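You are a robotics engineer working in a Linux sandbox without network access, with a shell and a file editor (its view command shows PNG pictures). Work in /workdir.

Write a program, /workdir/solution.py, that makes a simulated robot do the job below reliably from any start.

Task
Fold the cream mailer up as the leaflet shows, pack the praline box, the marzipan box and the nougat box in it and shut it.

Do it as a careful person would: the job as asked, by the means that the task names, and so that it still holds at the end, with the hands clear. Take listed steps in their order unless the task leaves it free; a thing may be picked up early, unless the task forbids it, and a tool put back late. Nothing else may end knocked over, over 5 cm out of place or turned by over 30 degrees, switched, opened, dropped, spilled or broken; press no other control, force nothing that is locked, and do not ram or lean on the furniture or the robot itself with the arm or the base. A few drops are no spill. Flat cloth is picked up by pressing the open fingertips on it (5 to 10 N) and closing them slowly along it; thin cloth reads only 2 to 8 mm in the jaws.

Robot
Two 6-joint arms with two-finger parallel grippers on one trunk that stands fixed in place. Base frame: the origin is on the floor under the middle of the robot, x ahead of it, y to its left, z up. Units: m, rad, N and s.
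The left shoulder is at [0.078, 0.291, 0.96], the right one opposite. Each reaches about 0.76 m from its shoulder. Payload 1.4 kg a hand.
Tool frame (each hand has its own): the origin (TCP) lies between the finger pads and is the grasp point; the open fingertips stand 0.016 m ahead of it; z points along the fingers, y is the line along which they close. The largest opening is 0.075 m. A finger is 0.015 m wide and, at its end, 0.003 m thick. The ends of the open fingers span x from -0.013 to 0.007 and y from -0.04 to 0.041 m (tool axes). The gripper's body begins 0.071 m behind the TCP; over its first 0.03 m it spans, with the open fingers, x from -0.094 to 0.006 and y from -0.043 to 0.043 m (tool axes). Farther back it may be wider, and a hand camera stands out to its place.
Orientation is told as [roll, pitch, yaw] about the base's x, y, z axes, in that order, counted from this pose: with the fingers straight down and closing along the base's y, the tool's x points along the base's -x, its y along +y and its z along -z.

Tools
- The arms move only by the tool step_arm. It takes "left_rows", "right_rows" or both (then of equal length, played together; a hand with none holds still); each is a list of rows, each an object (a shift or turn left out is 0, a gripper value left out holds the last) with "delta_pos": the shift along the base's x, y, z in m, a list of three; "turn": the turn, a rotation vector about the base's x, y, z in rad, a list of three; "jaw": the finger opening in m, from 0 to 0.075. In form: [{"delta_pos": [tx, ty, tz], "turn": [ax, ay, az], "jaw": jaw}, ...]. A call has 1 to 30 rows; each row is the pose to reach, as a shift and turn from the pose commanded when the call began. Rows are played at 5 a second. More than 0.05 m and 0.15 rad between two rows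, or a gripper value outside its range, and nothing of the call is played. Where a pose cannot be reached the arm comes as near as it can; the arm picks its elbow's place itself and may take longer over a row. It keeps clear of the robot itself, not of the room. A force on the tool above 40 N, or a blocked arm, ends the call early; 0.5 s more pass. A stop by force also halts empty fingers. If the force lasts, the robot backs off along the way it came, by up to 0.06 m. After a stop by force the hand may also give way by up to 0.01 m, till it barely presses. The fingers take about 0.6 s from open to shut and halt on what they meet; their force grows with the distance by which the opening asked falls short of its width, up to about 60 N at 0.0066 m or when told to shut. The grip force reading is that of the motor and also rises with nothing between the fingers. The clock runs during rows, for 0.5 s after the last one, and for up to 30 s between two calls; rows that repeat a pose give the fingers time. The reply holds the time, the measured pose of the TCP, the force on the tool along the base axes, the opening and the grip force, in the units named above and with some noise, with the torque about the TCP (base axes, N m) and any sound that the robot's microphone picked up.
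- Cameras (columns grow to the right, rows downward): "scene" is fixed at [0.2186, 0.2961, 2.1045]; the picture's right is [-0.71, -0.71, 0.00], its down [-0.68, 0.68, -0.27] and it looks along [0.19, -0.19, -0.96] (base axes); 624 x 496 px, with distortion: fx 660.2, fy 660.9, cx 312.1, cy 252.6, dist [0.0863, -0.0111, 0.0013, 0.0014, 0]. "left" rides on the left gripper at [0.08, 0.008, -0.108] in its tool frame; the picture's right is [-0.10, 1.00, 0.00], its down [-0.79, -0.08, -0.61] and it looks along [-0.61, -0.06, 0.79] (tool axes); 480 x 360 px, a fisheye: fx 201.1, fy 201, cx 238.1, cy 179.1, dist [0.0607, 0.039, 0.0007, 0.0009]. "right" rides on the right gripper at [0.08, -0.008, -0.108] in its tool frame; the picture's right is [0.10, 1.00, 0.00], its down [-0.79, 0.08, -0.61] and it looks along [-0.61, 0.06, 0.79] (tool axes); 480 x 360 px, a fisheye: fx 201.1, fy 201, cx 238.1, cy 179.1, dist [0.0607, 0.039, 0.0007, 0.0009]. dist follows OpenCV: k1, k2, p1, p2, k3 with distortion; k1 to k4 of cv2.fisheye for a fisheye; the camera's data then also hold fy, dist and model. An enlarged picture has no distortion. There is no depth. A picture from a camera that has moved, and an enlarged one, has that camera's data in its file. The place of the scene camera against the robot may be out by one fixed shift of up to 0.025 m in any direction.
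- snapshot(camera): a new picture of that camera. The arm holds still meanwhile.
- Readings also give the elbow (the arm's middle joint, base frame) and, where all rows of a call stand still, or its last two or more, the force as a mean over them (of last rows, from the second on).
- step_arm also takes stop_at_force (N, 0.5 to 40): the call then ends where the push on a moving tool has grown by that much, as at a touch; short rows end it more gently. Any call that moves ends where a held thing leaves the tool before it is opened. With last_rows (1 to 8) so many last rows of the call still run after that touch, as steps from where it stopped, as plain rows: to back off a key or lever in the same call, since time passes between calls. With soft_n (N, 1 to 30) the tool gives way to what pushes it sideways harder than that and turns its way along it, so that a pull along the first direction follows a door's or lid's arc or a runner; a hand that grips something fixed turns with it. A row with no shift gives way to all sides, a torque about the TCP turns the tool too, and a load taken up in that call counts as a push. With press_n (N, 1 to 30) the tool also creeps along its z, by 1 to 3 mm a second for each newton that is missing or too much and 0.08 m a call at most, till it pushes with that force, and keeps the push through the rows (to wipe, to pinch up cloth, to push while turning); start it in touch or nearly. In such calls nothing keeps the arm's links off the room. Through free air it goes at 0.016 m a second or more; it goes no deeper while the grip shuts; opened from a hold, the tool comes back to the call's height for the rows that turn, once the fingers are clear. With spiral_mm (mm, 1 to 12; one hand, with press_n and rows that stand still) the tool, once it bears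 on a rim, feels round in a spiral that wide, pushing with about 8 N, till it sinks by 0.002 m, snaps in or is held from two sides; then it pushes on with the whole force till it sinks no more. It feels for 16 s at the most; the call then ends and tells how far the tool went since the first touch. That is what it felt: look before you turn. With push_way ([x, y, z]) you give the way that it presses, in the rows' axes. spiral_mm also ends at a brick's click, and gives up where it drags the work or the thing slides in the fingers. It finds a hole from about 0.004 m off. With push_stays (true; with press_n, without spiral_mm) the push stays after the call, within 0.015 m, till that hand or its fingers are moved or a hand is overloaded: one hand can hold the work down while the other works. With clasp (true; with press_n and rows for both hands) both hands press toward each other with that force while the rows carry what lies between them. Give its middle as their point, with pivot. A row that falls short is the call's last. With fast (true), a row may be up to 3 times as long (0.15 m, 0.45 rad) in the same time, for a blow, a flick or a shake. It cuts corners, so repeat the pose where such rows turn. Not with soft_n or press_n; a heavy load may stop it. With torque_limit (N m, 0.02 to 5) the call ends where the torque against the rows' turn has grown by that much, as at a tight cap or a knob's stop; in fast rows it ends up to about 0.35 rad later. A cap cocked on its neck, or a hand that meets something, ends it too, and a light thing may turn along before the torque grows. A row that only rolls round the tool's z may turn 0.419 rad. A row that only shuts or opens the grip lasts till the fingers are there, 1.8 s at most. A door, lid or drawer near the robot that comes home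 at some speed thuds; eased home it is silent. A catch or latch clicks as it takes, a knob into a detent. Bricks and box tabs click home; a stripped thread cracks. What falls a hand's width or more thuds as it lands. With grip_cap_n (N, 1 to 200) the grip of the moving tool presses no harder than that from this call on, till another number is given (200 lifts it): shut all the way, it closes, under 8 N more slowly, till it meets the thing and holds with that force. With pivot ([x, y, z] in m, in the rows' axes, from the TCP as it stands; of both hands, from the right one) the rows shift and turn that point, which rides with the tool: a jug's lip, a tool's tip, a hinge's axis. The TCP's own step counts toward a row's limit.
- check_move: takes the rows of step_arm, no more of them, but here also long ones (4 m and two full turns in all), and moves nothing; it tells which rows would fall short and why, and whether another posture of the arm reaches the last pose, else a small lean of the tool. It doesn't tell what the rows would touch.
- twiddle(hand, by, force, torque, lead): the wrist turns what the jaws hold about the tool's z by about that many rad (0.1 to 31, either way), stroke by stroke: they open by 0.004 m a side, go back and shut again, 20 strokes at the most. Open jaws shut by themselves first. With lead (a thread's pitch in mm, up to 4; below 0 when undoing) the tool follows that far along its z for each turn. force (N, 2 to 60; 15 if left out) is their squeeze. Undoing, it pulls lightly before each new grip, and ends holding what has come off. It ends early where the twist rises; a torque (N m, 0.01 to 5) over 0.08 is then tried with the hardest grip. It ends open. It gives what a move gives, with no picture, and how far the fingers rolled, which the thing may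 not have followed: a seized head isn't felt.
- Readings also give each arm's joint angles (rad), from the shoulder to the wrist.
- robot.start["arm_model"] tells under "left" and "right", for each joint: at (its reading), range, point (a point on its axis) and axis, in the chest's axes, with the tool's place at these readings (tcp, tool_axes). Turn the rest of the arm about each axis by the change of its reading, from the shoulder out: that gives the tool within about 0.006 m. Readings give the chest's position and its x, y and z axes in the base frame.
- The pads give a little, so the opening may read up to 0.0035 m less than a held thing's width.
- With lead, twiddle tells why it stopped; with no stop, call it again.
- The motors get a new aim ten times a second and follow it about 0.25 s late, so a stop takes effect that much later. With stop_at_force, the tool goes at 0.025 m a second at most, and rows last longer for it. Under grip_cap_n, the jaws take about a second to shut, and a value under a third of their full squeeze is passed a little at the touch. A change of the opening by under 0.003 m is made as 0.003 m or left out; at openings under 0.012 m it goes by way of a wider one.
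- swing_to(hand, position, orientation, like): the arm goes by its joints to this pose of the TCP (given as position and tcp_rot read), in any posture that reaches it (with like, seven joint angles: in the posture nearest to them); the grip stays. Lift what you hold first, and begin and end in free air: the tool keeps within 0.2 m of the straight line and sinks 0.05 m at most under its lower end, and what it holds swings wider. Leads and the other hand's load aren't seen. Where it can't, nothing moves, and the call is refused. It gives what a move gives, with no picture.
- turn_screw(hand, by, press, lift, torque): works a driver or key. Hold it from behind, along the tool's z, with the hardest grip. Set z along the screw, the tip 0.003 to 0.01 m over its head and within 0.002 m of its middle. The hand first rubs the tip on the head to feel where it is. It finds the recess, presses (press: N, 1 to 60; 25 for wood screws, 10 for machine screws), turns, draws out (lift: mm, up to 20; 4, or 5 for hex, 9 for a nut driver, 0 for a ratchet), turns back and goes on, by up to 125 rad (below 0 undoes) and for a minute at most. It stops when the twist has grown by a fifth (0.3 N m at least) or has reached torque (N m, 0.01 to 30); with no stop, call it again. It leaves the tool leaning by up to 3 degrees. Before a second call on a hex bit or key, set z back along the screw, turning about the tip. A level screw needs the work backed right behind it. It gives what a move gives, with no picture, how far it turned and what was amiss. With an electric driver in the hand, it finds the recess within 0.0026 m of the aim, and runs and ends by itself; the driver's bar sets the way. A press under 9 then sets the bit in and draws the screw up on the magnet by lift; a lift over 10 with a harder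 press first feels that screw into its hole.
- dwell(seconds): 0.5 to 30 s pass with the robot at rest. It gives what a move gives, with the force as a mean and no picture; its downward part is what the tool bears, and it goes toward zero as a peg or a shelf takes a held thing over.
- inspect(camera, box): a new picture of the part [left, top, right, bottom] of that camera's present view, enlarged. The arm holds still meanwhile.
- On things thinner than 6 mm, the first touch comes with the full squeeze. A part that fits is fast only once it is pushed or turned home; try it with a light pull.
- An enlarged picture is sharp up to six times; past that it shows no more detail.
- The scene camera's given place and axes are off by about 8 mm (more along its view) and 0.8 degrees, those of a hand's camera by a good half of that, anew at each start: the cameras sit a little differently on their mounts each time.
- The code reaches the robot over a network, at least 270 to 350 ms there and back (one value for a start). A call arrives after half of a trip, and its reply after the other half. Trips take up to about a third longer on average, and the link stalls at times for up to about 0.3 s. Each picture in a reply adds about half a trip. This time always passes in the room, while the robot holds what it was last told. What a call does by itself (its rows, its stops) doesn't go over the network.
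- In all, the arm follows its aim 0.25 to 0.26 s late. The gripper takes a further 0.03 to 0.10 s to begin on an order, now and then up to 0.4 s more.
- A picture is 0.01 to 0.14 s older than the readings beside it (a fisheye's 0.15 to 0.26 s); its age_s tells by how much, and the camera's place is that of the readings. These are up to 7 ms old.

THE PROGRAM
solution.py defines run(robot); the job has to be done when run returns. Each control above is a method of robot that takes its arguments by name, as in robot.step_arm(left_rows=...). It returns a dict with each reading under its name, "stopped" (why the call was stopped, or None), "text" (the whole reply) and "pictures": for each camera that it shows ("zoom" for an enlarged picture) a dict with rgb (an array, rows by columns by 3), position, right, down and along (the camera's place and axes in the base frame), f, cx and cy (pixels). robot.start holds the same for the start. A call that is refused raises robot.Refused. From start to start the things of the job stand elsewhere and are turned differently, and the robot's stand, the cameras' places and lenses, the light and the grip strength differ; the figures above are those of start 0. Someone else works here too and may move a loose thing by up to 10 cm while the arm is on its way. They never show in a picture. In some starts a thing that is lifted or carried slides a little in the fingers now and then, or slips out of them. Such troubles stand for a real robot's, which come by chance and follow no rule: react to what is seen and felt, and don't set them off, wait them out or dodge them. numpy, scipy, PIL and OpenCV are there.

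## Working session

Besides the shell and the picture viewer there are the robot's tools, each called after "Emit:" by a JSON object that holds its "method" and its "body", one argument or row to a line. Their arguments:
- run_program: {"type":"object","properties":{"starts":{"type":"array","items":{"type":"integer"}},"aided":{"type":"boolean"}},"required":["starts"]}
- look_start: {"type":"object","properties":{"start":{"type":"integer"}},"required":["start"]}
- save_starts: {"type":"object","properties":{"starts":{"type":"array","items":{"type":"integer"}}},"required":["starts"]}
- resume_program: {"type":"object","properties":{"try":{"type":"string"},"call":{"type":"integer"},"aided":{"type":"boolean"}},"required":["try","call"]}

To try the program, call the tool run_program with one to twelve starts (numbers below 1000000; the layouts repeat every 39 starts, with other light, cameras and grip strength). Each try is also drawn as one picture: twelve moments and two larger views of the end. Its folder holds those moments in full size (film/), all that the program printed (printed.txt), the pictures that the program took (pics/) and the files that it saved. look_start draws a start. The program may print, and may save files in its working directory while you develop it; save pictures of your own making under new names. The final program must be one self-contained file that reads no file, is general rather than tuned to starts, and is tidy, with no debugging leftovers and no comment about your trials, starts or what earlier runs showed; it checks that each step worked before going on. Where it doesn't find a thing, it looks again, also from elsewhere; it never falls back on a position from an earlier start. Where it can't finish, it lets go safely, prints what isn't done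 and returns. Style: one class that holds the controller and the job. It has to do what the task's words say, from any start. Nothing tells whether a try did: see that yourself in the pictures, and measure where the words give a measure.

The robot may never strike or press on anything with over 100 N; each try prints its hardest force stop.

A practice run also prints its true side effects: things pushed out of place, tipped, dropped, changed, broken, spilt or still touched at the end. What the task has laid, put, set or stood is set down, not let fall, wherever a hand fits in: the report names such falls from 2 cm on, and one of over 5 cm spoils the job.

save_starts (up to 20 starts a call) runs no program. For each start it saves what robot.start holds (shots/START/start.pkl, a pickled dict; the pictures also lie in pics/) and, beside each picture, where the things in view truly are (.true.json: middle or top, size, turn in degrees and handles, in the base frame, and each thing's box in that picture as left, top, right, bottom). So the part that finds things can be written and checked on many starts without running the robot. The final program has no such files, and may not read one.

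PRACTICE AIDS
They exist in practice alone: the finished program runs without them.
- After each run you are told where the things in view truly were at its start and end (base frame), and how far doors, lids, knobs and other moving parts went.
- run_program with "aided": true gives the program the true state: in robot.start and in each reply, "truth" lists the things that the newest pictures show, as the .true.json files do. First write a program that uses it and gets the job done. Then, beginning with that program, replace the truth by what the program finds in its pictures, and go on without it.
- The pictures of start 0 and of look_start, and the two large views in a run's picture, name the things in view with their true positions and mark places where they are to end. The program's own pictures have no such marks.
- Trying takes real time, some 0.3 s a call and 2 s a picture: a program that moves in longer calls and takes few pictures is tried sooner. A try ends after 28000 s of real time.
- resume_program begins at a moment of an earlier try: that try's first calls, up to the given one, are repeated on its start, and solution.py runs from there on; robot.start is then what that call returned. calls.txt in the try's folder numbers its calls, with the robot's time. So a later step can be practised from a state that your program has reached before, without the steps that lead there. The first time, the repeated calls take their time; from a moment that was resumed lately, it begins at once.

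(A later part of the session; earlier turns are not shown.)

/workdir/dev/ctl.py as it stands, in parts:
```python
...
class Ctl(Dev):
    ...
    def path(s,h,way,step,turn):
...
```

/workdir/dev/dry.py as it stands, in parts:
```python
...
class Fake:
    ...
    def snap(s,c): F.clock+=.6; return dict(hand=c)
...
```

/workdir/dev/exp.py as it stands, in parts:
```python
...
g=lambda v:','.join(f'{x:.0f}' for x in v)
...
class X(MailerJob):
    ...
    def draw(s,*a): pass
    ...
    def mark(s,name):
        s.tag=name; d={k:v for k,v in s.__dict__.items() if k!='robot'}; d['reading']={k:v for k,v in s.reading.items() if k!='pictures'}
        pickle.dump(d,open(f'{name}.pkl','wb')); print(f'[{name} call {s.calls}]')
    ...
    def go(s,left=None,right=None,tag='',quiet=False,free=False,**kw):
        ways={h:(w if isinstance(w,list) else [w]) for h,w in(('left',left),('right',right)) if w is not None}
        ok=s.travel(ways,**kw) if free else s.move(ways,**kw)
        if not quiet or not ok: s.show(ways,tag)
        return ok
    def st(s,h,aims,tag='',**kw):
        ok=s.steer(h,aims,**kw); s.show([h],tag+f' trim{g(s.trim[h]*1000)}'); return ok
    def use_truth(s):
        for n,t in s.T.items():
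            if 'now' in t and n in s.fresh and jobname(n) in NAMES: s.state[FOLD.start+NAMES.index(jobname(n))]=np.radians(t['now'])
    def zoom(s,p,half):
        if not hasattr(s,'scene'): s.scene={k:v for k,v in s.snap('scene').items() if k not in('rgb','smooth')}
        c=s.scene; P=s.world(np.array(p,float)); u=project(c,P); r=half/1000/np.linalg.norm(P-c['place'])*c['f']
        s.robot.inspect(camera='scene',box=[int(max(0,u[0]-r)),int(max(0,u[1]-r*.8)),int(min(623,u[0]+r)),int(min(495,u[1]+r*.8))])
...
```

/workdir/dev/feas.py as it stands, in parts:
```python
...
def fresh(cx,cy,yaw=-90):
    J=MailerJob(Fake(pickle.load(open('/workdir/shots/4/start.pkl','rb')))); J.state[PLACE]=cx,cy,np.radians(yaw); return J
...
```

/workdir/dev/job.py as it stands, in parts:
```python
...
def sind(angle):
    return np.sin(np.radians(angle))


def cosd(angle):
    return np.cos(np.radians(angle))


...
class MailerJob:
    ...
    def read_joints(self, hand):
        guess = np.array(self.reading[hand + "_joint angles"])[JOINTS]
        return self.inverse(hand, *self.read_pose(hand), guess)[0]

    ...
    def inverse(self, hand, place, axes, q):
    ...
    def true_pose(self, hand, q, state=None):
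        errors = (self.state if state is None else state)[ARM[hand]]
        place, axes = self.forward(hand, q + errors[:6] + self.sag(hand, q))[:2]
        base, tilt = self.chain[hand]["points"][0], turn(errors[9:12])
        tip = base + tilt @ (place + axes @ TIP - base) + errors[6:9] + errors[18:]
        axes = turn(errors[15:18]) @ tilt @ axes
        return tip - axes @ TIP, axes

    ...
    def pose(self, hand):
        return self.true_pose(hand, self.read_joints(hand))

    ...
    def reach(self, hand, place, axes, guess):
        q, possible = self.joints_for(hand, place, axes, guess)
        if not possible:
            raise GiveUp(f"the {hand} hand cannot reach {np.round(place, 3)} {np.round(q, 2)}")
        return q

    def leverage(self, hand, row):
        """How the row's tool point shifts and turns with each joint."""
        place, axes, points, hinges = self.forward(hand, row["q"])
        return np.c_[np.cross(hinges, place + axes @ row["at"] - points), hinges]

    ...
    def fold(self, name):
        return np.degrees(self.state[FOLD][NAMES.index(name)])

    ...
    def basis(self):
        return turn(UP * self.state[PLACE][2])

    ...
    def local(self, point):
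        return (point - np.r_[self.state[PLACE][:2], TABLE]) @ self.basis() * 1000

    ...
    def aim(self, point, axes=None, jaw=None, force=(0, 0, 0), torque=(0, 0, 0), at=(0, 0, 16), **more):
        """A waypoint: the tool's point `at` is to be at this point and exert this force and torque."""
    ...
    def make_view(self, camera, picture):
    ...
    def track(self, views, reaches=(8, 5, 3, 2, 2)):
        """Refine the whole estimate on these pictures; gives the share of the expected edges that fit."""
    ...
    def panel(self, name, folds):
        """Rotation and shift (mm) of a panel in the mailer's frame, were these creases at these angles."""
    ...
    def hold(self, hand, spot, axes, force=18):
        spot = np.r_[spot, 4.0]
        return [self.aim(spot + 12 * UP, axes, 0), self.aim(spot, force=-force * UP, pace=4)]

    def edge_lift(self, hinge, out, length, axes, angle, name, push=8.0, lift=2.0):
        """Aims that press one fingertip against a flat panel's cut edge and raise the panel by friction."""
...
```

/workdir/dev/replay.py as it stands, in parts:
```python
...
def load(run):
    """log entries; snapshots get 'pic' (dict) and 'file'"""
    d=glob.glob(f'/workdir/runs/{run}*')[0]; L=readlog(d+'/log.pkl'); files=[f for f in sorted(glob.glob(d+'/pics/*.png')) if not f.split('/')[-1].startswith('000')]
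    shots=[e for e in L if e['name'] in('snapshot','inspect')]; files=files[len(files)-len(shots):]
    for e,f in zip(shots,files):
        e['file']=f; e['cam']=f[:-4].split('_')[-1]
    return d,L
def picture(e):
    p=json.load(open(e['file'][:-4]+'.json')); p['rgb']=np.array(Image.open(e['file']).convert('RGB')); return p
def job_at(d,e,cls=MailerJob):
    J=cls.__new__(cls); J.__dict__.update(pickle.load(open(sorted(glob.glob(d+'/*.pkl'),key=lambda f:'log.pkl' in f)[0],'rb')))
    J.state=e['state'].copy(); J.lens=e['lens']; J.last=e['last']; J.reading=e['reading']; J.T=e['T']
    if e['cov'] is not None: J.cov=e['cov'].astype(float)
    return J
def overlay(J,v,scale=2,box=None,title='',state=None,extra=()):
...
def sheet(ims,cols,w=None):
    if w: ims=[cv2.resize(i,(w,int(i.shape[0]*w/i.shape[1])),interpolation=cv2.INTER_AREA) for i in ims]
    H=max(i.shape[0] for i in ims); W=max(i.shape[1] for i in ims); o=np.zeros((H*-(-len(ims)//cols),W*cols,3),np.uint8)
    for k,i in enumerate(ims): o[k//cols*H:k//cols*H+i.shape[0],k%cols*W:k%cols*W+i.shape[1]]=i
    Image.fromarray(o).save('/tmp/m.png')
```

```bash
cd /workdir; cat dev/exp.py; echo ------; cat dev/dry.py; echo ------; cat solution.py; echo -----; cat dev/feas.py; echo ----; cat dev/replay.py; echo; cat runs/021_start12/solution.py | head -50
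```

```text
import sys, pickle, time, glob
sys.path.insert(0,'/workdir/dev')
from job import *
import job
np.set_printoptions(precision=1,suppress=True,linewidth=170)
def short(n): return ''.join(w[0] for w in n.replace('cream mailer','').split()).upper() if n!='cream mailer' else 'M'
def jobname(n): return n.replace('cream mailer ','').replace('wall top','top').replace(' wall','').replace('lid wing','wing').replace(' flap','')
g=lambda v:','.join(f'{x:.0f}' for x in v)
class Proxy:
    def __init__(s,robot,J): s._r=robot; s._J=J; s.start=robot.start; s.Refused=robot.Refused
    def __getattr__(s,name):
        def call(**kw):
            J=s._J; J.calls+=1; r=getattr(s._r,name)(**kw); J.take(r)
            with open('log.pkl','ab') as f: pickle.dump(dict(call=J.calls,name=name,reply={k:v for k,v in r.items() if k!='pictures'},state=J.state.copy(),cov=J.cov.astype(np.float32) if name=='snapshot' else None,lens=J.lens,sent=dict(J.sent),last=dict(J.last),T=dict(J.T),reading={k:v for k,v in J.reading.items() if k not in('pictures','text','truth','arm_model')},tag=J.tag),f)
            return r
        return call
class X(MailerJob):
    dry=False
    def draw(s,*a): pass
    def __init__(s,robot,resume=None):
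        s.calls=0; s.T={}; s.tag=''
        if resume:
            s.__dict__.update(pickle.load(open(resume,'rb'))); s.robot=Proxy(robot,s)
        else:
            super().__init__(Proxy(robot,s)); s.take(robot.start)
    def take(s,r):
        s.fresh={t['name'] for t in r.get('truth',[])}
        s.T.update({t['name']:t for t in r.get('truth',[])})
    def mark(s,name):
        s.tag=name; d={k:v for k,v in s.__dict__.items() if k!='robot'}; d['reading']={k:v for k,v in s.reading.items() if k!='pictures'}
        pickle.dump(d,open(f'{name}.pkl','wb')); print(f'[{name} call {s.calls}]')
    def truth(s):
        m=s.T.get('cream mailer')
        return ((f"{m['centre'][0]*1000:.0f},{m['centre'][1]*1000:.0f},{m['yaw']:.0f}"+(f" tilt{m['tilt']}" if m['tilt'] else '')) if m else '')+' '+' '.join(f"{short(n)}={t['now']:.0f}{'' if n in s.fresh else '?'}" for n,t in s.T.items() if 'now' in t and abs(t['now'])>1.4)
    def show(s,hands=HANDS,tag=''):
        L=s.reading; o=f"{tag} {L['clock']:.0f}s"
        for h in hands:
            p,R=s.pose(h); at=s.last[h]['at']; pd,Rd=s.true_pose(h,s.last[h]['q'])
            o+=f" {h[0]}={g(s.local(p+R@at))} e={g((p+R@at-pd-Rd@at)@s.basis()*1000)} r={np.degrees(np.linalg.norm(turn_of(R@Rd.T))):.0f} F={g(np.array(L[h+'_ft_force'])@s.basis())} w={L[h+'_width']*1000:.0f}"
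        ex=[l for l in L['text'].split('\n') if l and not l.startswith(('left_','right_','left joints','right joints','clock','chest'))]
        print(o,L['stopped'] or '',ex or '','|',s.truth())
    def go(s,left=None,right=None,tag='',quiet=False,free=False,**kw):
        ways={h:(w if isinstance(w,list) else [w]) for h,w in(('left',left),('right',right)) if w is not None}
        ok=s.travel(ways,**kw) if free else s.move(ways,**kw)
        if not quiet or not ok: s.show(ways,tag)
        return ok
    def st(s,h,aims,tag='',**kw):
        ok=s.steer(h,aims,**kw); s.show([h],tag+f' trim{g(s.trim[h]*1000)}'); return ok
    def use_truth(s):
        for n,t in s.T.items():
            if 'now' in t and n in s.fresh and jobname(n) in NAMES: s.state[FOLD.start+NAMES.index(jobname(n))]=np.radians(t['now'])
    def zoom(s,p,half):
        if not hasattr(s,'scene'): s.scene={k:v for k,v in s.snap('scene').items() if k not in('rgb','smooth')}
        c=s.scene; P=s.world(np.array(p,float)); u=project(c,P); r=half/1000/np.linalg.norm(P-c['place'])*c['f']
        s.robot.inspect(camera='scene',box=[int(max(0,u[0]-r)),int(max(0,u[1]-r*.8)),int(min(623,u[0]+r)),int(min(495,u[1]+r*.8))])
def base(p,yaw=0,pitch=0,roll=0,**kw):
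    return dict(point=np.array(p,float),axes=Rotation.from_euler('zyx',[yaw,pitch,roll],degrees=True).as_matrix()@DOWNWARD,**kw)
def readlog(f):
    out=[]
    with open(f,'rb') as h:
        while True:
            try: out.append(pickle.load(h))
            except EOFError: return out
------
import sys, os, pickle, types, runpy
sys.path.insert(0,'/workdir/dev')
import exp, job
from exp import *
from scipy.spatial import cKDTree
from plot import Plot, save
def cloud(w):
    F=[]
    for z in np.r_[16:-30:-3,-30:-65:-6]:
        xs=np.interp(z,[-54,-49,-40,-21,16],[-96,-75,-57,-39,-7]); t=np.interp(z,[-64,-50,-40,-11,16],[24,22,18.6,6.6,2])
        for x in np.linspace(xs,6.5,max(3,int((6.5-xs)/5))):
            for s in(1,-1): F+=[(x,s*w/2,z),(x,s*(w/2+t),z)]
    B=[(x,y,z) for x in np.linspace(-96,6,14) for y in np.linspace(-43,43,12) for z in(-58,-72,-85) if z!=-72 or abs(y)>42 or x in(-96,6)]
    B+=[(-44+29*np.cos(a),29*np.sin(a),z) for a in np.arange(0,6.28,.3) for z in np.arange(-85,-200,-8)]
    B+=[(x,y,-125) for x in np.arange(-15,75,6) for y in(-7,7)]+[(85+x,y,-115+z) for x in(-16,0,16) for y in(-22,0,22) for z in(-16,0,16)]
    return np.array(F+B)/1000
def panel_cloud(k):
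    uv=np.stack(np.meshgrid(np.arange(-230,230,3.),np.arange(-130,290,3.)),-1).reshape(-1,2)/1000; uv=uv[covered(MASKS[k],uv)]; return np.c_[uv,0*uv[:,0]]
PC=[panel_cloud(k) for k in range(len(NAMES))]
def body(J,h,row):
    p,R=J.true_pose(h,row['q']); C=cloud(row['jaw']*1000); pts=J.forward(h,row['q'])[2]
    arm=np.concatenate([np.linspace(pts[i],pts[i+1],8) for i in(1,2,3,4)]); return p+C@R.T,C,arm
SHOTS=[]
def draw(J,title=''):
    rots,shifts=J.frames(); P=[Plot(-260,260,-10,300,400,gx=50,title=title+' u-z'),Plot(-220,300,-10,300,400,gx=50,title='v-z'),Plot(-260,260,-150,160,400,gx=50,title='u-v')]; ax=[[0,2],[1,2],[0,1]]
    for p,a in zip(P,ax):
        for k,n in enumerate(NAMES): p.line(J.local(np.c_[np.array(PANELS[n][3])/1000,np.zeros(len(PANELS[n][3]))]@rots[k].T+shifts[k])[:,a],6,True)
        for i,h in enumerate(HANDS):
            W,_,arm=body(J,h,J.last[h]); p.dots(J.local(W)[:,a],i,.6); p.line(J.local(arm)[:,a],i,t=2)
    SHOTS.extend(P); save(SHOTS[-15:],3)
class Fake:
    class Refused(Exception): pass
    def __init__(s,start): s.start=start; s.clock=0
    def reply(s):
        J=s.J; r=dict(clock=s.clock,stopped=None,text='')
        for h in HANDS:
            q=J.last[h]['q']; p,R=J.forward(h,q)[:2]
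            r.update({h+'_position':p,h+'_tcp_rot':Rotation.from_matrix(R@DOWNWARD).as_euler('xyz'),h+'_joint angles':np.insert(q,2,0),h+'_width':max(J.jaw[h],0.002),h+'_ft_force':np.zeros(3),h+'_wrist_torque':np.zeros(3),h+'_grip_force':0})
        return r
    def step_arm(s,**kw):
        for h in HANDS:
            rows=kw.get(h+'_rows')
            if rows:
                P=np.array([[0,0,0]]+[r['delta_pos'] for r in rows]); Q=Rotation.from_rotvec([[0,0,0]]+[r['turn'] for r in rows])
                a=np.linalg.norm(np.diff(P,axis=0),axis=1).max(); b=(Q[1:]*Q[:-1].inv()).magnitude().max(); n=len(rows)
                if a>0.048 or b>0.145: print('   !! ROW TOO LONG',h,round(a,3),round(b,3))
        s.clock+=n*.2+.85; return s.reply()
    def dwell(s,seconds): s.clock+=seconds; return s.reply()
def install(start):
    L=pickle.load(open('/workdir/dev/layouts.pkl','rb'))[start%39]; m=L['cream mailer']; st=pickle.load(open(f'/workdir/shots/{start%39}/start.pkl','rb')); F=Fake(st)
    init=X.__init__
    def new(s,robot,resume=None):
        init(s,robot,resume); s.robot=F; F.J=s; s.dry=True
        if not resume: s.state[PLACE]=*m['centre'][:2],np.radians(m['yaw']); s.T=dict(L)
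    X.__init__=new
    def snap(s,c): F.clock+=.6; return dict(hand=c)
    X.snap=snap; X.track=lambda s,*a,**k:1.0; X.seat_camera=X.track; X.zoom=X.use_truth=lambda s,*a,**k:None; X.search_blank=lambda s,v:(1.0,s.state[PLACE].copy())
    X.mark=lambda s,n:print(f'[{n}] {F.clock:.0f}s'); X.draw=draw; X.show=lambda s,*a:None
    move=X.move
    def checked(s,ways,pace=30,trimmed=False,**kw):
        plans={h:s.plan(h,a,pace) for h,a in ways.items()}; n=max(map(len,plans.values())); worst={}; state=s.state.copy()
        def note(k,d,i):
            if d<worst.get(k,(1e9,))[0]: worst[k]=(d,i)
        for i in range(1,n):
            rows={h:plans[h][min(i,len(plans[h])-1)] if h in plans else s.last[h] for h in HANDS}
            for h in plans:
                for name,a in rows[h].get('folds',{}).items(): state[FOLD.start+NAMES.index(name)]=np.radians(a)
            rots,shifts=s.frames(state); B={h:body(s,h,rows[h]) for h in HANDS}
            note('hands',cKDTree(B['left'][0]).query(B['right'][0])[0].min()*1000-20,i)
            note('arms',min(cKDTree(B['left'][2]).query(B['right'][2])[0].min()-0.08,cKDTree(B['left'][2]).query(B['right'][0])[0].min()-.04,cKDTree(B['right'][2]).query(B['left'][0])[0].min()-.04)*1000-20,i)
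            for h in HANDS:
                W,C,arm=B[h]; far=C[:,2]<-0.006; T=cKDTree(W[far])
                if h in plans:
                    note(h+' table',(W[far,2].min()-TABLE)*1000-8,i); lim=s.chain[h]['limits']; d=np.minimum(rows[h]['q']-lim[:,0],lim[:,1]-rows[h]['q']); d[2]-=.15; note(f'{h} joint{d.argmin()}',d.min()*100-15,i)
                    low=W[W[:,2]<0.93]
                    if len(low): note(h+' platform',(low[:,0].min()-0.14)*1000,i)
                for k,name in enumerate(NAMES): note(f'{h}~{name}',T.query(PC[k]@rots[k].T+shifts[k],distance_upper_bound=.02)[0].min()*1000-5,i)
        bad={k:v for k,v in worst.items() if v[0]<0}
        if bad:
            fr=[f for f in __import__('traceback').extract_stack() if f.name not in('go','st','steer','travel','checked','<module>','_run_code','run_path','_run_module_code')][-2:]
            print('  ',' '.join(f'{f.name}:{f.lineno}' for f in fr),f'({n-1} rows)',', '.join(f'{k} {d:.0f}@{i}' for k,(d,i) in bad.items()))
        return move(s,ways,pace,trimmed,**kw)
    X.move=checked
    return F
if __name__=='__main__':
    F=install(int(sys.argv[1]) if len(sys.argv)>1 else 4); os.makedirs('/tmp/dry',exist_ok=True); os.chdir('/tmp/dry')
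    runpy.run_path('/workdir/solution.py')['run'](F); print('dry time',round(F.clock))
------
import sys, re; sys.path.insert(0,'/workdir/dev')
from exp import *
def run(robot):
    J=X(robot,'/workdir/runs/021_start12/cal.pkl'); A=J.attitude
    come,work,leave=J.edge_lift((28,-54),(0,-1),63.8,A(90,20,-10),65,'front',8,2.7)
    H=A(-90,-15,5)
    J.go([J.aim((5,15,60),H,0,swing=True)],[J.aim((130,-60,80)),dict(come[0],swing=True)],quiet=True,free=True); J.track([J.snap('right')]); J.track([J.snap('left')])
    come,work,leave=J.edge_lift((28,-54),(0,-1),63.8,A(90,20,-10),65,'front',8,2.7)
    J.go(J.hold('left',(5,15),H),come,tag='hold')
    J.go(right=work[:2],tag='edge'); J.snap('right'); J.st('right',work[2:8],tries=0); J.st('right',work[8:],trimmed=True,tries=0); J.snap('right'); J.go(right=leave)
    J.use_truth(); J.snap('right')
    G=A(0,78,-10); P=A(-90,-10,0)
    J.go([J.aim((5,15,90)),J.aim((-30,-80,90),P)],[J.aim((170,-60,90)),J.aim((175,135,45),G,swing=True)],tag='ready',free=True); J.snap('left'); J.snap('right')
    J.mark('front'); f=J.fold('front')
    def arc(a): return J.aim((-30,-54-50*cosd(a)+4*sind(a),1.5+50*sind(a)+3*cosd(a)),force=(0,0,-1.5*(a<f)))
    J.st('left',[arc(a) for a in np.r_[f+20,f+8,np.linspace(f,max(f-36,6),7)]],'tilt',tries=1); J.zoom((40,80,50),220); J.snap('right'); J.snap('left')
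    J.st('right',[J.aim((160,135,32)),J.aim((62,140,30),pace=10)],'in',tries=0); J.snap('right'); J.draw()
    J.go([arc(a) for a in np.r_[f-25:f+25:6]],pace=6,tag='up'); J.zoom((40,80,50),220); J.snap('right')
    H=A(-88,-10,-24)
    J.go([J.aim((-20,-60,90)),J.aim((-5,-3,60),H),J.aim((-5,-3,16),pace=6),J.aim((-5,0,4),force=(0,0,-18),pace=3)],tag='floor'); J.zoom((40,80,50),220); J.snap('right'); J.snap('left')
    J.mark('under')
    def way(b0,b1):
        W=[]
        for b in np.arange(b0+5,b1+1,5):
            rot,shift=J.panel('back',{'back':b})
            p=rot@(62,144,np.interp(b,(25,60,90),(-14,-10,-8)))+shift
            W.append(J.aim(p,A(0,78,np.interp(b,(30,80),(-10,0))),force=rot@(0,0,2),folds={'back':b}))
        return W
    for b0,b1 in((25,45),(45,75),(75,110)):
        J.st('right',way(b0,b1),str(b1),tries=0,trimmed=b0>25); J.zoom((60,80,50),200); J.snap('left'); J.draw()
    J.go(right=[dict(a,load=np.zeros(6)) for a in way(65,100)[::-1]]+[J.aim((170,90,90),folds={'back':88})],tag='back')
    J.go(right=J.aim((170,0,120),A(0,25,-15),30),tag='rest'); J.use_truth(); J.snap('right'); J.zoom((40,80,60),200)
    J.mark('back')
-----
import sys; sys.path.insert(0,'/workdir/dev')
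import dry
from dry import *
def fresh(cx,cy,yaw=-90):
    J=MailerJob(Fake(pickle.load(open('/workdir/shots/4/start.pkl','rb')))); J.state[PLACE]=cx,cy,np.radians(yaw); return J
def joints(J,h,aims):
    lim=J.chain[h]['limits']; wide=lim.copy(); wide[3]=-4,4; wide[5]=-5,5; wide[4]=0.11,3.03; J.chain[h]['limits']=wide
    q=J.chain[h]['rest']; axes=None; Q=[]
    for a in aims:
        axes=a.get('axes',axes); p=a['point']-axes@a['at']
        for guess in (q,J.chain[h]['rest'],J.chain[h]['rest']+[0,0,0,-1,0,1.5],J.chain[h]['rest']+[0,0,0,0,0,-1.5]):
            r,miss=J.inverse(h,p,axes,guess); r[[3,5]]=(r[[3,5]]+np.pi)%(2*np.pi)-np.pi
            if miss<1e-3: break
        q=r; Q.append(np.r_[np.degrees(q),miss*1000])
    J.chain[h]['limits']=lim; return np.array(Q)
def margin(J,h,aims):
    Q=joints(J,h,aims); lim=np.degrees(J.chain[h]['limits']); d=np.minimum(Q[:,:6]-lim[:,0],lim[:,1]-Q[:,:6]); d[:,2]-=9; d[Q[:,6]>1,2]=-Q[Q[:,6]>1,6]
    i,j=np.unravel_index(d.argmin(),d.shape); low=xm=1e9; axes=None
    for a in aims:
        axes=a.get('axes',axes); p=a['point']-axes@a['at']; C=cloud(a.get('jaw',0.003)*1000); W=p+C@axes.T; low=min(low,(W[C[:,2]<-.006,2].min()-TABLE)*1000); xm=min(xm,W[:,0].min())
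    return f'{d.min():.0f}(j{j}@{i}) t{low:.0f} x{xm:.2f}'
----
import sys,json; sys.path.insert(0,'/workdir/dev')
from exp import *
from PIL import Image
def load(run):
    """log entries; snapshots get 'pic' (dict) and 'file'"""
    d=glob.glob(f'/workdir/runs/{run}*')[0]; L=readlog(d+'/log.pkl'); files=[f for f in sorted(glob.glob(d+'/pics/*.png')) if not f.split('/')[-1].startswith('000')]
    shots=[e for e in L if e['name'] in('snapshot','inspect')]; files=files[len(files)-len(shots):]
    for e,f in zip(shots,files):
        e['file']=f; e['cam']=f[:-4].split('_')[-1]
    return d,L
def picture(e):
    p=json.load(open(e['file'][:-4]+'.json')); p['rgb']=np.array(Image.open(e['file']).convert('RGB')); return p
def job_at(d,e,cls=MailerJob):
    J=cls.__new__(cls); J.__dict__.update(pickle.load(open(sorted(glob.glob(d+'/*.pkl'),key=lambda f:'log.pkl' in f)[0],'rb')))
    J.state=e['state'].copy(); J.lens=e['lens']; J.last=e['last']; J.reading=e['reading']; J.T=e['T']
    if e['cov'] is not None: J.cov=e['cov'].astype(float)
    return J
def overlay(J,v,scale=2,box=None,title='',state=None,extra=()):
    im=cv2.resize(v['rgb'],None,fx=scale,fy=scale,interpolation=cv2.INTER_CUBIC); rots,shifts=J.frames(state)
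    pts=J.edge_points(rots,shifts,v['place'])[0]; met=J.crossings(rots,shifts,v['place'],pts); met[EDGE_PANEL,np.arange(len(pts))]=np.inf; vis=met.min(0)>.99
    def dot(P,c):
        for x,y in (project(v,P)+.5)*scale-.5:
            if 0<=x<im.shape[1] and 0<=y<im.shape[0]: cv2.circle(im,(int(x*16),int(y*16)),14,c,-1,cv2.LINE_AA,4)
    dot(pts[vis],(255,0,0))
    if v.get('hand'):
        h=v['hand']; R=v['axes']@J.lens[h][1].T; p=v['place']-R@J.lens[h][0]; w=v['jaw']*500
        F=np.array([(6.5,s*(w+np.interp(z,(-40,-11,16),(18.6,6.6,1.9))),z) for s in(1,-1) for z in range(16,-41,-4)])/1000; dot(p+F@R.T,(0,255,0))
    for P,c in extra: dot(P,c)
    if box: im=im[box[1]*scale:box[3]*scale,box[0]*scale:box[2]*scale]
    im=np.ascontiguousarray(im); cv2.putText(im,title,(4,14),0,.5,(255,255,0),1,cv2.LINE_AA); return im
def sheet(ims,cols,w=None):
    if w: ims=[cv2.resize(i,(w,int(i.shape[0]*w/i.shape[1])),interpolation=cv2.INTER_AREA) for i in ims]
    H=max(i.shape[0] for i in ims); W=max(i.shape[1] for i in ims); o=np.zeros((H*-(-len(ims)//cols),W*cols,3),np.uint8)
    for k,i in enumerate(ims): o[k//cols*H:k//cols*H+i.shape[0],k%cols*W:k%cols*W+i.shape[1]]=i
    Image.fromarray(o).save('/tmp/m.png')

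import sys, re; sys.path.insert(0,'/workdir/dev')
from exp import *
def cal(J):
    A=J.attitude
    J.go(base([0.35,0.2,0.96],0,0,swing=True),base([0.3,-0.35,0.98],swing=True),quiet=True,free=True)
    V=[J.snap('left')]; sc,J.state[PLACE]=J.search_blank(V[0])
    x,y,_=J.state[PLACE]
    for p,yaw,pitch,roll in(((0.03,0.03,0.85),-45,0,-10),((0.02,0,0.82),0,-25,15),((0.0,-0.03,0.84),30,5,0)):
        J.go(base(np.array(p)+[x,y,0],yaw,pitch,roll,swing=True),quiet=True,free=True); V.append(J.snap('left'))
    o=[J.seat_camera('left',V)]+[J.track([v],(24,16,10,6,4,2.5,2)) for v in V]
    J.go(J.aim((-60,0,90),A(-80,-10,-20),swing=True),quiet=True,free=True); o.append(J.track([J.snap('left')]))
    J.go(J.aim((-170,0,120),A(0,-10,-10),swing=True),quiet=True,free=True)
    V=[]
    for p,ax in(((90,0,110),A(0,20,-15)),((90,-20,80),A(80,20,-15)),((110,70,70),A(0,50,-15)),((130,60,60),A(10,15,-20))):
        J.go(right=J.aim(p,ax,75,swing=True),quiet=True,free=True); V.append(J.snap('right'))
    o+=[J.seat_camera('right',V)]+[J.track([v],(24,16,10,6,4,2.5,2)) for v in V]
    print(np.round(o,2)*100,J.state[PLACE]*[1000,1000,57.3],J.truth(),J.lag['left']*1000,J.lag['right']*1000)
def run(robot):
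    J=X(robot); A=J.attitude
    cal(J); J.mark('cal')
    come,work,leave=J.edge_lift((85,82),(1,0),52.2,A(0,16,-28),65,'right back ear',6,1.5)
    H=A(-60,-20,-5)
    J.go([J.aim((-35,82,60),H,0,swing=True)]+J.hold("left",(-35,82),H),come,tag='hold')
    J.go(right=work[:2],tag='edge'); J.st('right',work[2:8],tries=0); J.st('right',work[8:],trimmed=True); J.go(right=leave)
    J.use_truth(); J.snap('right')
    H=A(-88,-10,-24); G=A(0,56,-10)
    J.go([J.aim((-35,82,40)),J.aim((-10,-3,40),H)]+J.hold('left',(-10,-3),H),[J.aim((165,92,50),G,0)],tag='floor'); J.snap('left'); J.snap('right')
    J.mark('ear')
    J.st('right',[J.aim((140,92,9),pace=10)],'low'); J.go(right=J.aim((98,92,4),pace=6),tag='under',trimmed=True); J.snap('right')
    def way(b0,b1):
        W=[]
        for b in np.arange(b0+5,b1+1,5):
            rot,shift=J.panel('back',{'back':b})
            p=rot@(np.interp(b,(0,10,30),(98,92,77)),np.interp(b,(30,60),(92,96)),np.interp(b,(0,10,30,90),(3,0,-9,-8)))+shift
            W.append(J.aim(p,A(0,np.interp(b,(20,60),(56,74)),-10),force=rot@(0,0,3.5),folds={'back':b}))
        return W
    for b0,b1 in((0,15),(15,35),(35,60),(60,90)):
        J.st('right',way(b0,b1),str(b1),tries=0,trimmed=b0>0); J.zoom((60,80,50),150); J.snap('left')
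    J.go(right=[dict(a,load=np.zeros(6)) for a in way(50,80)[::-1]]+[J.aim((170,95,60),folds={'back':68})],tag='back'); J.snap('right')
    P=A(20,25,-45)
    J.go(right=[J.aim((170,0,80),P),J.aim((115,-10,70))],tag='front'); J.use_truth(); J.snap('right'); J.zoom((60,80,50),150)
    J.mark('wall')
    W=[J.on_panel('right back ear',np.array([124,84,4.]),np.eye(3),{'right back ear':e}) for e in(75,60,45,30,15,0,-15,-28)]
    for w in W: del w['axes']
    W[0]['folds']=W[1]['folds']={}
    J.st('right',W[:6],'flat'); J.st('right',W[6:],'neg',trimmed=True); J.draw(); J.zoom((60,80,50),150); J.snap('right')
    J.go(right=[J.aim((135,20,50),folds={'right back ear':0}),J.aim((190,40,70),A(0,60,-15)),J.aim((160,95,45),A(0,70,-10))],tag='round'); J.snap('right')
    J.st('right',way(50,110),'over',chunk=4); J.draw(); J.zoom((60,80,50),150); J.snap('left')
    J.go(right=[dict(a,load=np.zeros(6)) for a in way(70,100)[::-1]]+[J.aim((170,85,60),folds={'back':88})],tag='back')
    J.go(right=J.aim((170,0,120),A(0,25,-15),30),tag='rest'); J.use_truth(); J.snap('right'); J.zoom((40,80,60),200)
```

View /workdir/start0/pics/000_scene.png

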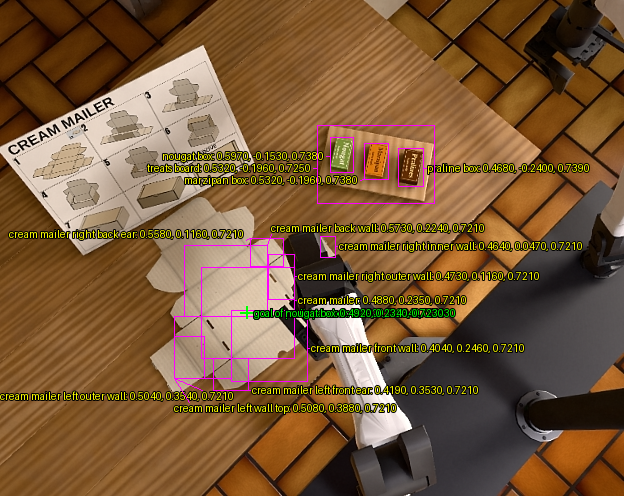

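```bash
cd /workdir
cat > solution.py <<'E'
import sys, re; sys.path.insert(0,'/workdir/dev')
from exp import *
def run(robot):
    J=X(robot,'/workdir/runs/021_start12/cal.pkl'); A=J.attitude
    lift=lambda:J.edge_lift((28,-54),(0,-1),63.8,A(90,20,-10),75,'front',8,2.7)
    come,work,leave=lift()
    H=A(-90,-15,8)
    J.go([J.aim((5,15,60),H,0,swing=True)],[J.aim((130,-60,80)),dict(come[0],swing=True)],quiet=True,free=True); J.track([J.snap('right')]); J.track([J.snap('left')])
    come,work,leave=lift()
    J.go(J.hold('left',(5,15),H),come,tag='hold')
    J.go(right=work[:2],tag='edge'); J.snap('right'); J.st('right',work[2:8],tries=0); J.st('right',work[8:],trimmed=True,tries=0); J.snap('right'); J.go(right=leave)
    J.use_truth(); J.snap('right')
    G=A(0,78,-8); P=A(-90,-10,0)
    J.go([J.aim((5,15,90)),J.aim((-30,-65,90),P)],[J.aim((170,-60,90)),J.aim((175,100,75),G,swing=True)],tag='ready',free=True); J.snap('left'); J.snap('right')
    J.mark('front'); f=J.fold('front')
    def arc(a): return J.aim((-30,-54-50*cosd(a)+4*sind(a),1.5+50*sind(a)+3*cosd(a)),force=(0,0,-1.5*(a<f)))
    J.st('left',[arc(a) for a in np.r_[f+20,f+8,np.linspace(f,max(f-48,8),8)]],'tilt',tries=1); J.zoom((40,80,50),220); J.snap('right'); J.snap('left')
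    J.st('right',[J.aim((160,100,66)),J.aim((62,100,64),pace=10)],'in',tries=0); J.snap('right'); J.draw()
    J.go([arc(a) for a in np.r_[f-40:f+25:6]],pace=6,tag='up'); J.zoom((40,80,50),220); J.snap('right')
    H=A(-88,-10,-24)
    J.go([J.aim((-20,-50,90)),J.aim((-5,-8,60),H),J.aim((-5,-6,32),pace=6),J.aim((-5,0,8),force=(0,0,-5),pace=4),J.aim((-5,0,4),force=(0,0,-15),pace=3)],tag='floor'); J.zoom((40,80,50),220); J.snap('right'); J.snap('left')
    J.mark('under')
    def way(b0,b1):
        W=[]
        for b in np.arange(b0+5,b1+1,5):
            rot,shift=J.panel('back',{'back':b})
            p=rot@(62,138,-6)+shift
            W.append(J.aim(p,A(0,78,np.interp(b,(55,80),(-8,0))),force=rot@(0,0,2),folds={'back':b}))
        return W
    for b0,b1 in((55,80),(80,105)):
        J.st('right',way(b0,b1),str(b1),tries=0,trimmed=b0>55); J.zoom((60,80,50),200); J.snap('left'); J.draw()
    J.go(right=[dict(a,load=np.zeros(6)) for a in way(65,100)[::-1]]+[J.aim((170,90,90),folds={'back':88})],tag='back')
    J.go(right=J.aim((170,0,120),A(0,25,-15),30),tag='rest'); J.use_truth(); J.snap('right'); J.zoom((40,80,60),200)
    J.mark('back')
E
python3 dev/dry.py 12 2>&1 | tail -20
```

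```text
   run:11 (6 rows) arms -9@6
   run:11 (7 rows) arms -12@3
[front] 37s
   run:17 (3 rows) left~front -3@3
   run:17 (3 rows) left~front -5@2
   run:17 (1 rows) left~front -4@1
   run:18 (15 rows) left~front -4@1
   run:19 (11 rows) left~front -4@3
[under] 61s
   run:31 (5 rows) right~right wing -5@3
   run:31 (4 rows) right~right wing -4@1
   run:31 (5 rows) right~right wing -5@2
   run:31 (4 rows) right~right wing -4@3
   run:32 (13 rows) right~right wing -5@3
[back] 77s
dry time 77
```

Emit:
{"method": "resume_program", "body": {
  "try": "021_start12",
  "call": 19,
  "aided": true
}}

```text
start 12: the program ran to its end; ended at 127 s after 47 calls; force stops 0; side effects: parcel is still touched; picture: runs/022_start12/film.png
truly, at the start (base frame, m): cream mailer middle [0.421, 0.167, 0.721], turned -84.0 degrees; praline box middle [0.623, -0.085, 0.739], turned -102.0 degrees; cream mailer inside top [0.425, 0.168, 0.723], turned -84.0 degrees; marzipan box middle [0.607, -0.161, 0.738], turned -102.0 degrees; nougat box middle [0.59, -0.237, 0.738], turned -102.0 degrees; cream mailer front wall middle [0.336, 0.158, 0.721], turned to 0.0 degrees (shut 90.0, open 0.0); cream mailer right front ear middle [0.348, 0.05, 0.721], turned to -0.0 degrees (shut 90.0, open 0.0); cream mailer right outer wall middle [0.433, 0.048, 0.721], turned to -0.0 degrees (shut 90.0, open 0.0); cream mailer left front ear middle [0.326, 0.267, 0.721], turned to -0.0 degrees (shut 90.0, open 0.0); cream mailer right wall top middle [0.437, 0.013, 0.721], turned to 0.0 degrees (shut 90.0, open 0.0); cream mailer right inner wall middle [0.441, -0.021, 0.721], turned to 0.0 degrees (shut 90.0, open 0.0); cream mailer left outer wall middle [0.408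, 0.287, 0.721], turned to -0.0 degrees (shut 90.0, open 0.0); cream mailer back wall middle [0.506, 0.176, 0.721], turned to -0.0 degrees (shut 90.0, open 0.0); cream mailer right back ear middle [0.516, 0.068, 0.721], turned to 0.0 degrees (shut 90.0, open 0.0); cream mailer left wall top middle [0.405, 0.321, 0.721], turned to 0.0 degrees (shut 90.0, open 0.0); cream mailer left back ear middle [0.493, 0.284, 0.721], turned to 0.0 degrees (shut 90.0, open 0.0)
truly, at the end (base frame, m): cream mailer middle [0.421, 0.167, 0.721], turned -84.0 degrees; praline box middle [0.623, -0.085, 0.739], turned -102.0 degrees; cream mailer inside top [0.425, 0.168, 0.723], turned -84.0 degrees; marzipan box middle [0.607, -0.161, 0.738], turned -102.0 degrees; nougat box middle [0.59, -0.237, 0.738], turned -102.0 degrees; cream mailer front wall middle [0.336, 0.158, 0.722], turned to 0.0 degrees (shut 90.0, open 0.0); cream mailer back wall middle [0.506, 0.176, 0.721], turned to -0.0 degrees (shut 90.0, open 0.0); cream mailer left outer wall middle [0.408, 0.287, 0.722], turned to 0.0 degrees (shut 90.0, open 0.0); cream mailer left front ear middle [0.326, 0.267, 0.722], turned to 0.0 degrees (shut 90.0, open 0.0); cream mailer right inner wall middle [0.44, -0.021, 0.722], turned to -0.0 degrees (shut 90.0, open 0.0); cream mailer right wall top middle [0.437, 0.013, 0.722], turned to -0.0 degrees (shut 90.0, open 0.0); cream mailer right outer wall middle [0.433, 0.048, 0.721], turned to 0.0 degrees (shut 90.0, open 0.0); cream mailer right front ear middle [0.348, 0.05, 0.722], turned to 0.0 degrees (shut 90.0, open 0.0); cream mailer left back ear middle [0.493, 0.284, 0.722], turned to 0.0 degrees (shut 90.0, open 0.0); cream mailer left wall top middle [0.405,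 0.321, 0.722], turned to -0.0 degrees (shut 90.0, open 0.0); cream mailer right back ear middle [0.516, 0.068, 0.722], turned to 0.0 degrees (shut 90.0, open 0.0)
truly, parts that move: cream mailer front wall turns from 90 (shut) to 0 (open) degrees: 0 at the start, 0 to 0 on the way, 0 at the end; cream mailer right front ear turns from 90 (shut) to 0 (open) degrees: -0 at the start, -0 to -0 on the way, 0 at the end; cream mailer right outer wall turns from 90 (shut) to 0 (open) degrees: -0 at the start, -0 to -0 on the way, 0 at the end; cream mailer left front ear turns from 90 (shut) to 0 (open) degrees: -0 at the start, -0 to -0 on the way, 0 at the end; cream mailer right wall top turns from 90 (shut) to 0 (open) degrees: 0 at the start, 0 to 0 on the way, -0 at the end; cream mailer right inner wall turns from 90 (shut) to 0 (open) degrees: 0 at the start, 0 to 0 on the way, -0 at the end; cream mailer left outer wall turns from 90 (shut) to 0 (open) degrees: -0 at the start, -0 to -0 on the way, 0 at the end; cream mailer back wall turns from 90 (shut) to 0 (open) degrees: -0 at the start, -0 to -0 on the way, -0 at the end
hold 54s l=1,10,3 e=-4,-5,-1 r=1 F=0,-2,21 w=0 r=28,-126,25 e=0,-1,-2 r=0 F=-2,2,-0 w=0   | 421,167,-84 
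edge 57s r=33,-72,17 e=4,46,17 r=9 F=2,-2,1 w=0   | 421,167,-84 
 trim-4,22,7,27,5,3 62s r=41,-63,39 e=13,47,6 r=9 F=1,-1,-1 w=0   | 421,167,-84 
 trim8,38,12,56,-25,9 69s r=67,-72,18 e=39,-2,-44 r=8 F=3,-3,0 w=0   | 421,167,-84 
 71s r=65,-74,20 e=-0,-0,-0 r=0 F=2,-2,0 w=0  ['right hand out of reach, approached as far as the arm can: row 1 (row 1: the arm would meet the other arm; short by 0.021 m and 0.052 rad)'] | 421,167,-84 
ready 79s l=-31,-65,89 e=-1,0,-1 r=0 F=1,2,0 w=0 r=175,101,74 e=0,1,-1 r=1 F=0,-4,2 w=0   | 420,167,-84 
[front call 37]
tilt trim-2,-2,2,0,-5,-5 89s l=-31,-102,11 e=-1,1,-0 r=0 F=1,-1,-1 w=0   | 420,167,-84 
in trim0,-6,9,4,-4,3 95s r=62,102,63 e=-0,2,-1 r=1 F=2,-5,2 w=0   | 420,167,-84 
up 100s l=-31,-98,22 e=-1,1,0 r=0 F=1,-0,-2 w=0   | 420,167,-84 
floor 107s l=-10,-16,2 e=-5,-16,-2 r=4 F=-1,-5,25 w=0   | 421,167,-84 
[under call 54]
80 trim-10,-20,5,0,37,-13 113s r=61,73,82 e=-1,-2,-2 r=1 F=-2,4,-3 w=0   | 421,167,-84 
105 trim-10,-22,-1,-9,28,-2 118s r=62,37,83 e=0,-1,-1 r=1 F=-1,4,-2 w=0   | 421,167,-84 
back 123s r=169,90,86 e=-1,0,-4 r=1 F=-1,-2,-1 w=0   | 421,167,-84 
rest 126s r=171,0,115 e=1,0,-5 r=0 F=-1,3,-1 w=30   | 421,167,-84 
[back call 66]
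```

```bash
cd /workdir; ls runs/022_start12/pics | grep png | tr '\n' ' '; python3 - <<'E'
import sys; sys.path.insert(0,'/workdir/dev')
from replay import *
d,L=load('022')
for e in L[:12]:
    J=job_at(d,e)
    if e['name']=='step_arm':
        J.reading=dict(J.reading,**e['reply'])
        p,R=J.pose('right'); 
        q=J.read_joints('right'); qs=J.inverse('right',*e['sent']['right'],q)[0]
        print(e['call'],g(J.local(p+R@TIP)),'cmd-read',g((qs-q)*1000), 'cmdtip', g(J.local((lambda pr:pr[0]+pr[1]@TIP)(J.true_pose('right',qs)))))
    else: print(e['call'],e['file'][-14:])
E
```

```text
025_right.png 028_right.png 029_left.png 033_right.png 041_right.png 043_right.png 047_left.png 048_right.png 054_scene.png 055_zoom.png 056_right.png 057_left.png 060_right.png 062_zoom.png 064_right.png 067_zoom.png 068_right.png 069_left.png 073_zoom.png 074_left.png 077_zoom.png 078_left.png 083_right.png 084_zoom.png 20 28,-126,27 cmd-read 8,16,-9,-6,-3,-4 cmdtip 24,-128,22
21 /028_right.png
22 s/029_left.png
23 28,-128,24 cmd-read 6,-10,2,-2,-4,6 cmdtip 25,-130,29
24 32,-74,16 cmd-read -5,17,-8,-16,6,-10 cmdtip 32,-69,12
25 /033_right.png
26 24,-63,40 cmd-read -6,-20,-10,11,6,-7 cmdtip 23,-57,52
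27 41,-65,38 cmd-read -8,-13,-13,16,-1,-5 cmdtip 41,-60,47
28 48,-63,45 cmd-read -8,10,-5,7,-13,-6 cmdtip 50,-63,41
29 58,-78,20 cmd-read -6,19,-20,18,-8,-7 cmdtip 60,-78,15
30 67,-74,18 cmd-read -4,18,-19,16,-8,-7 cmdtip 68,-74,13
31 /041_right.png
```

```bash
cd /workdir; python3 - <<'E'
import sys; sys.path.insert(0,'/workdir/dev')
from replay import *
d,L=load('022')
ims=[]
for e in L[:12]:
    if e['name']=='snapshot':
        J=job_at(d,e); v=J.make_view(e['cam'],picture(e)); ims.append(overlay(J,v,2,title=str(e['call'])))
sheet(ims,2,640)
E
```

```text
(no output)
```

View /tmp/m.png

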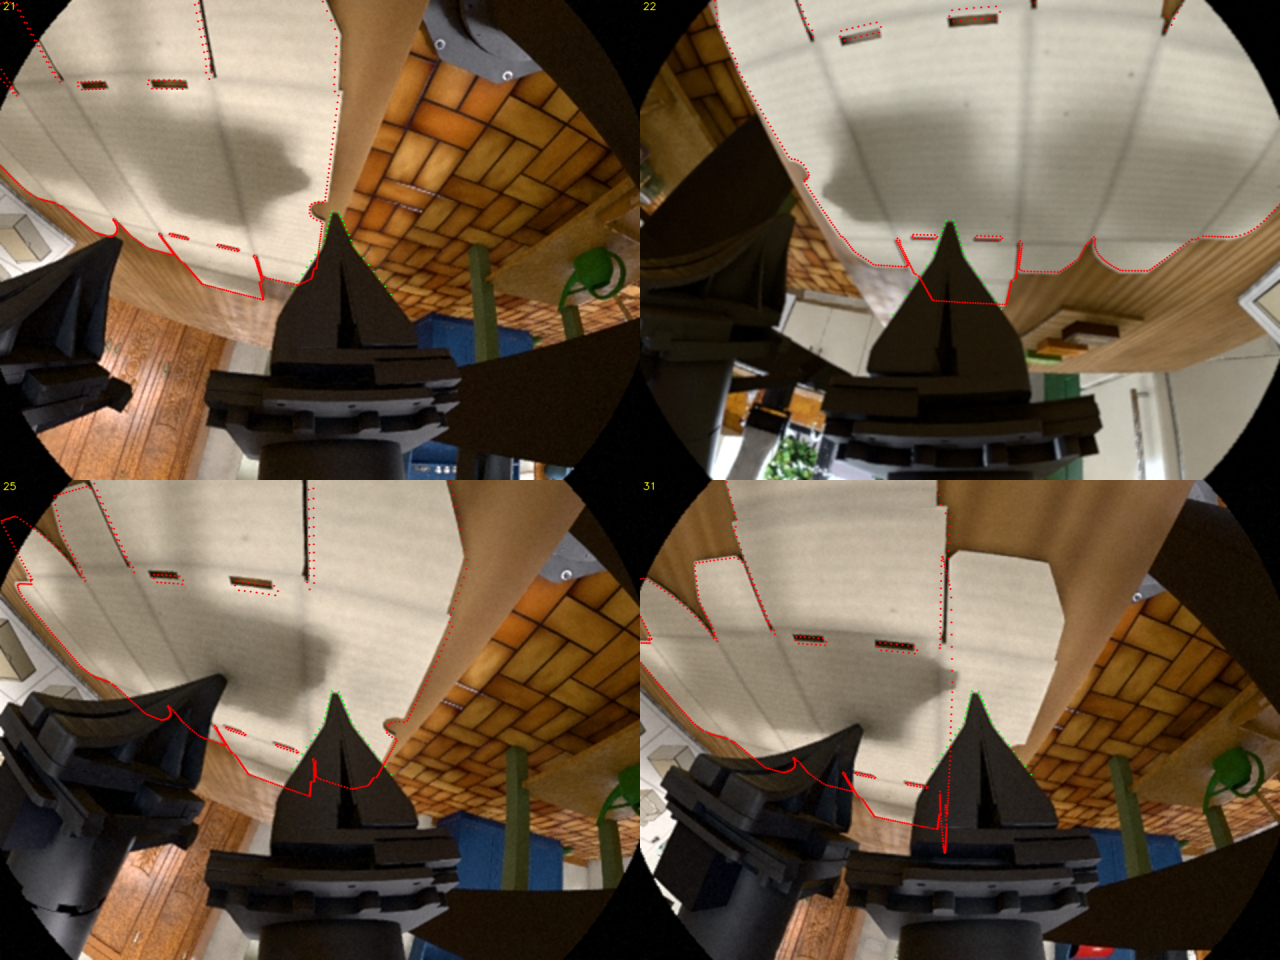

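```bash
cd /workdir; python3 - <<'E'
import sys; sys.path.insert(0,'/workdir/dev')
from feas import *
np.set_printoptions(precision=2,suppress=True)
J=fresh(0.41,0.17); A=J.attitude
def C(h,p,ax):
    a=J.aim(p,ax); q=J.reach(h,a['point']-a['axes']@a['at'],a['axes'],J.chain[h]['rest']); Lv=J.leverage(h,dict(q=q,at=TIP))[:,:3]@J.basis()
    c=Lv.T@(Lv/STIFFNESS[:,None])*1000; fr=np.abs(Lv.T)@FRICTION_LAG*1000
    return c,fr
for h,p,axs in (('right',(28,-120,0),[(90,20,-10),(90,20,0),(90,10,0),(90,10,10),(0,10,0),(0,10,-10)]),('left',(-28,-120,0),[(-90,0,-10),(-90,0,0),(-90,0,10),(0,0,0),(0,0,10)]),('right',(225,0,0),[(0,10,0),(0,0,0),(0,-10,0)]),('left',(-225,0,0),[(0,-10,0),(0,0,0),(0,10,0)])):
    for ax in axs:
        try: c,fr=C(h,p,A(*ax)); print(h,p,ax,'uu,vv,zz',np.diag(c),'uv,uz,vz',c[[0,0,1],[1,2,2]],'fric',fr)
        except GiveUp as e: print(h,ax,e)
E
```

```text
right (28, -120, 0) (90, 20, -10) uu,vv,zz [7.92 6.69 4.12] uv,uz,vz [-0.42 -3.51  2.06] fric [9.67 7.27 9.2 ]
right (28, -120, 0) (90, 20, 0) uu,vv,zz [7.6  7.13 3.86] uv,uz,vz [-0.74 -3.22  1.56] fric [9.38 7.74 8.8 ]
right (28, -120, 0) (90, 10, 0) uu,vv,zz [7.63 6.91 3.57] uv,uz,vz [-0.54 -2.18  1.21] fric [9.26 7.39 8.18]
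right (28, -120, 0) (90, 10, 10) uu,vv,zz [7.1  7.02 3.57] uv,uz,vz [-0.56 -1.8   0.54] fric [8.85 7.61 8.47]
right (28, -120, 0) (0, 10, 0) uu,vv,zz [7.   7.13 3.86] uv,uz,vz [-0.87 -2.85  0.72] fric [9.15 7.88 8.78]
right (28, -120, 0) (0, 10, -10) uu,vv,zz [7.58 7.15 3.89] uv,uz,vz [-0.81 -3.29  1.37] fric [9.56 7.68 8.96]
left (-28, -120, 0) (-90, 0, -10) uu,vv,zz [5.98 7.09 1.12] uv,uz,vz [2.51 0.15 1.85] fric [7.88 9.25 4.52]
left (-28, -120, 0) (-90, 0, 0) uu,vv,zz [5.61 7.68 0.98] uv,uz,vz [ 2.27 -0.15  1.04] fric [7.38 9.59 4.38]
left (-28, -120, 0) (-90, 0, 10) uu,vv,zz [5.27 7.8  1.11] uv,uz,vz [ 1.91 -0.42  0.08] fric [6.89 9.68 4.52]
left (-28, -120, 0) (0, 0, 0) uu,vv,zz [4.86 8.37 0.95] uv,uz,vz [1.54 0.39 0.25] fric [6.05 9.81 4.33]
left (-28, -120, 0) (0, 0, 10) uu,vv,zz [4.68 7.79 1.36] uv,uz,vz [ 1.24  0.2  -0.75] fric [5.68 9.56 4.57]
right (225, 0, 0) (0, 10, 0) uu,vv,zz [5.89 7.72 2.77] uv,uz,vz [-0.94 -1.64  1.14] fric [7.28 9.52 7.45]
right (225, 0, 0) (0, 0, 0) uu,vv,zz [6.35 7.44 2.65] uv,uz,vz [-1.02 -1.04  0.86] fric [7.7  9.25 7.33]
right (225, 0, 0) (0, -10, 0) uu,vv,zz [6.5  6.97 2.75] uv,uz,vz [-0.92 -0.33  0.54] fric [7.93 8.87 7.32]
left (-225, 0, 0) (0, -10, 0) uu,vv,zz [5.48 7.84 2.  ] uv,uz,vz [-0.99  0.15  0.63] fric [6.   9.4  6.33]
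left (-225, 0, 0) (0, 0, 0) uu,vv,zz [5.33 8.23 1.91] uv,uz,vz [-0.74 -0.39  0.82] fric [5.42 9.55 6.16]
left (-225, 0, 0) (0, 10, 0) uu,vv,zz [5.02 8.3  1.99] uv,uz,vz [-0.37 -0.87  0.91] fric [4.72 9.57 6.39]
```

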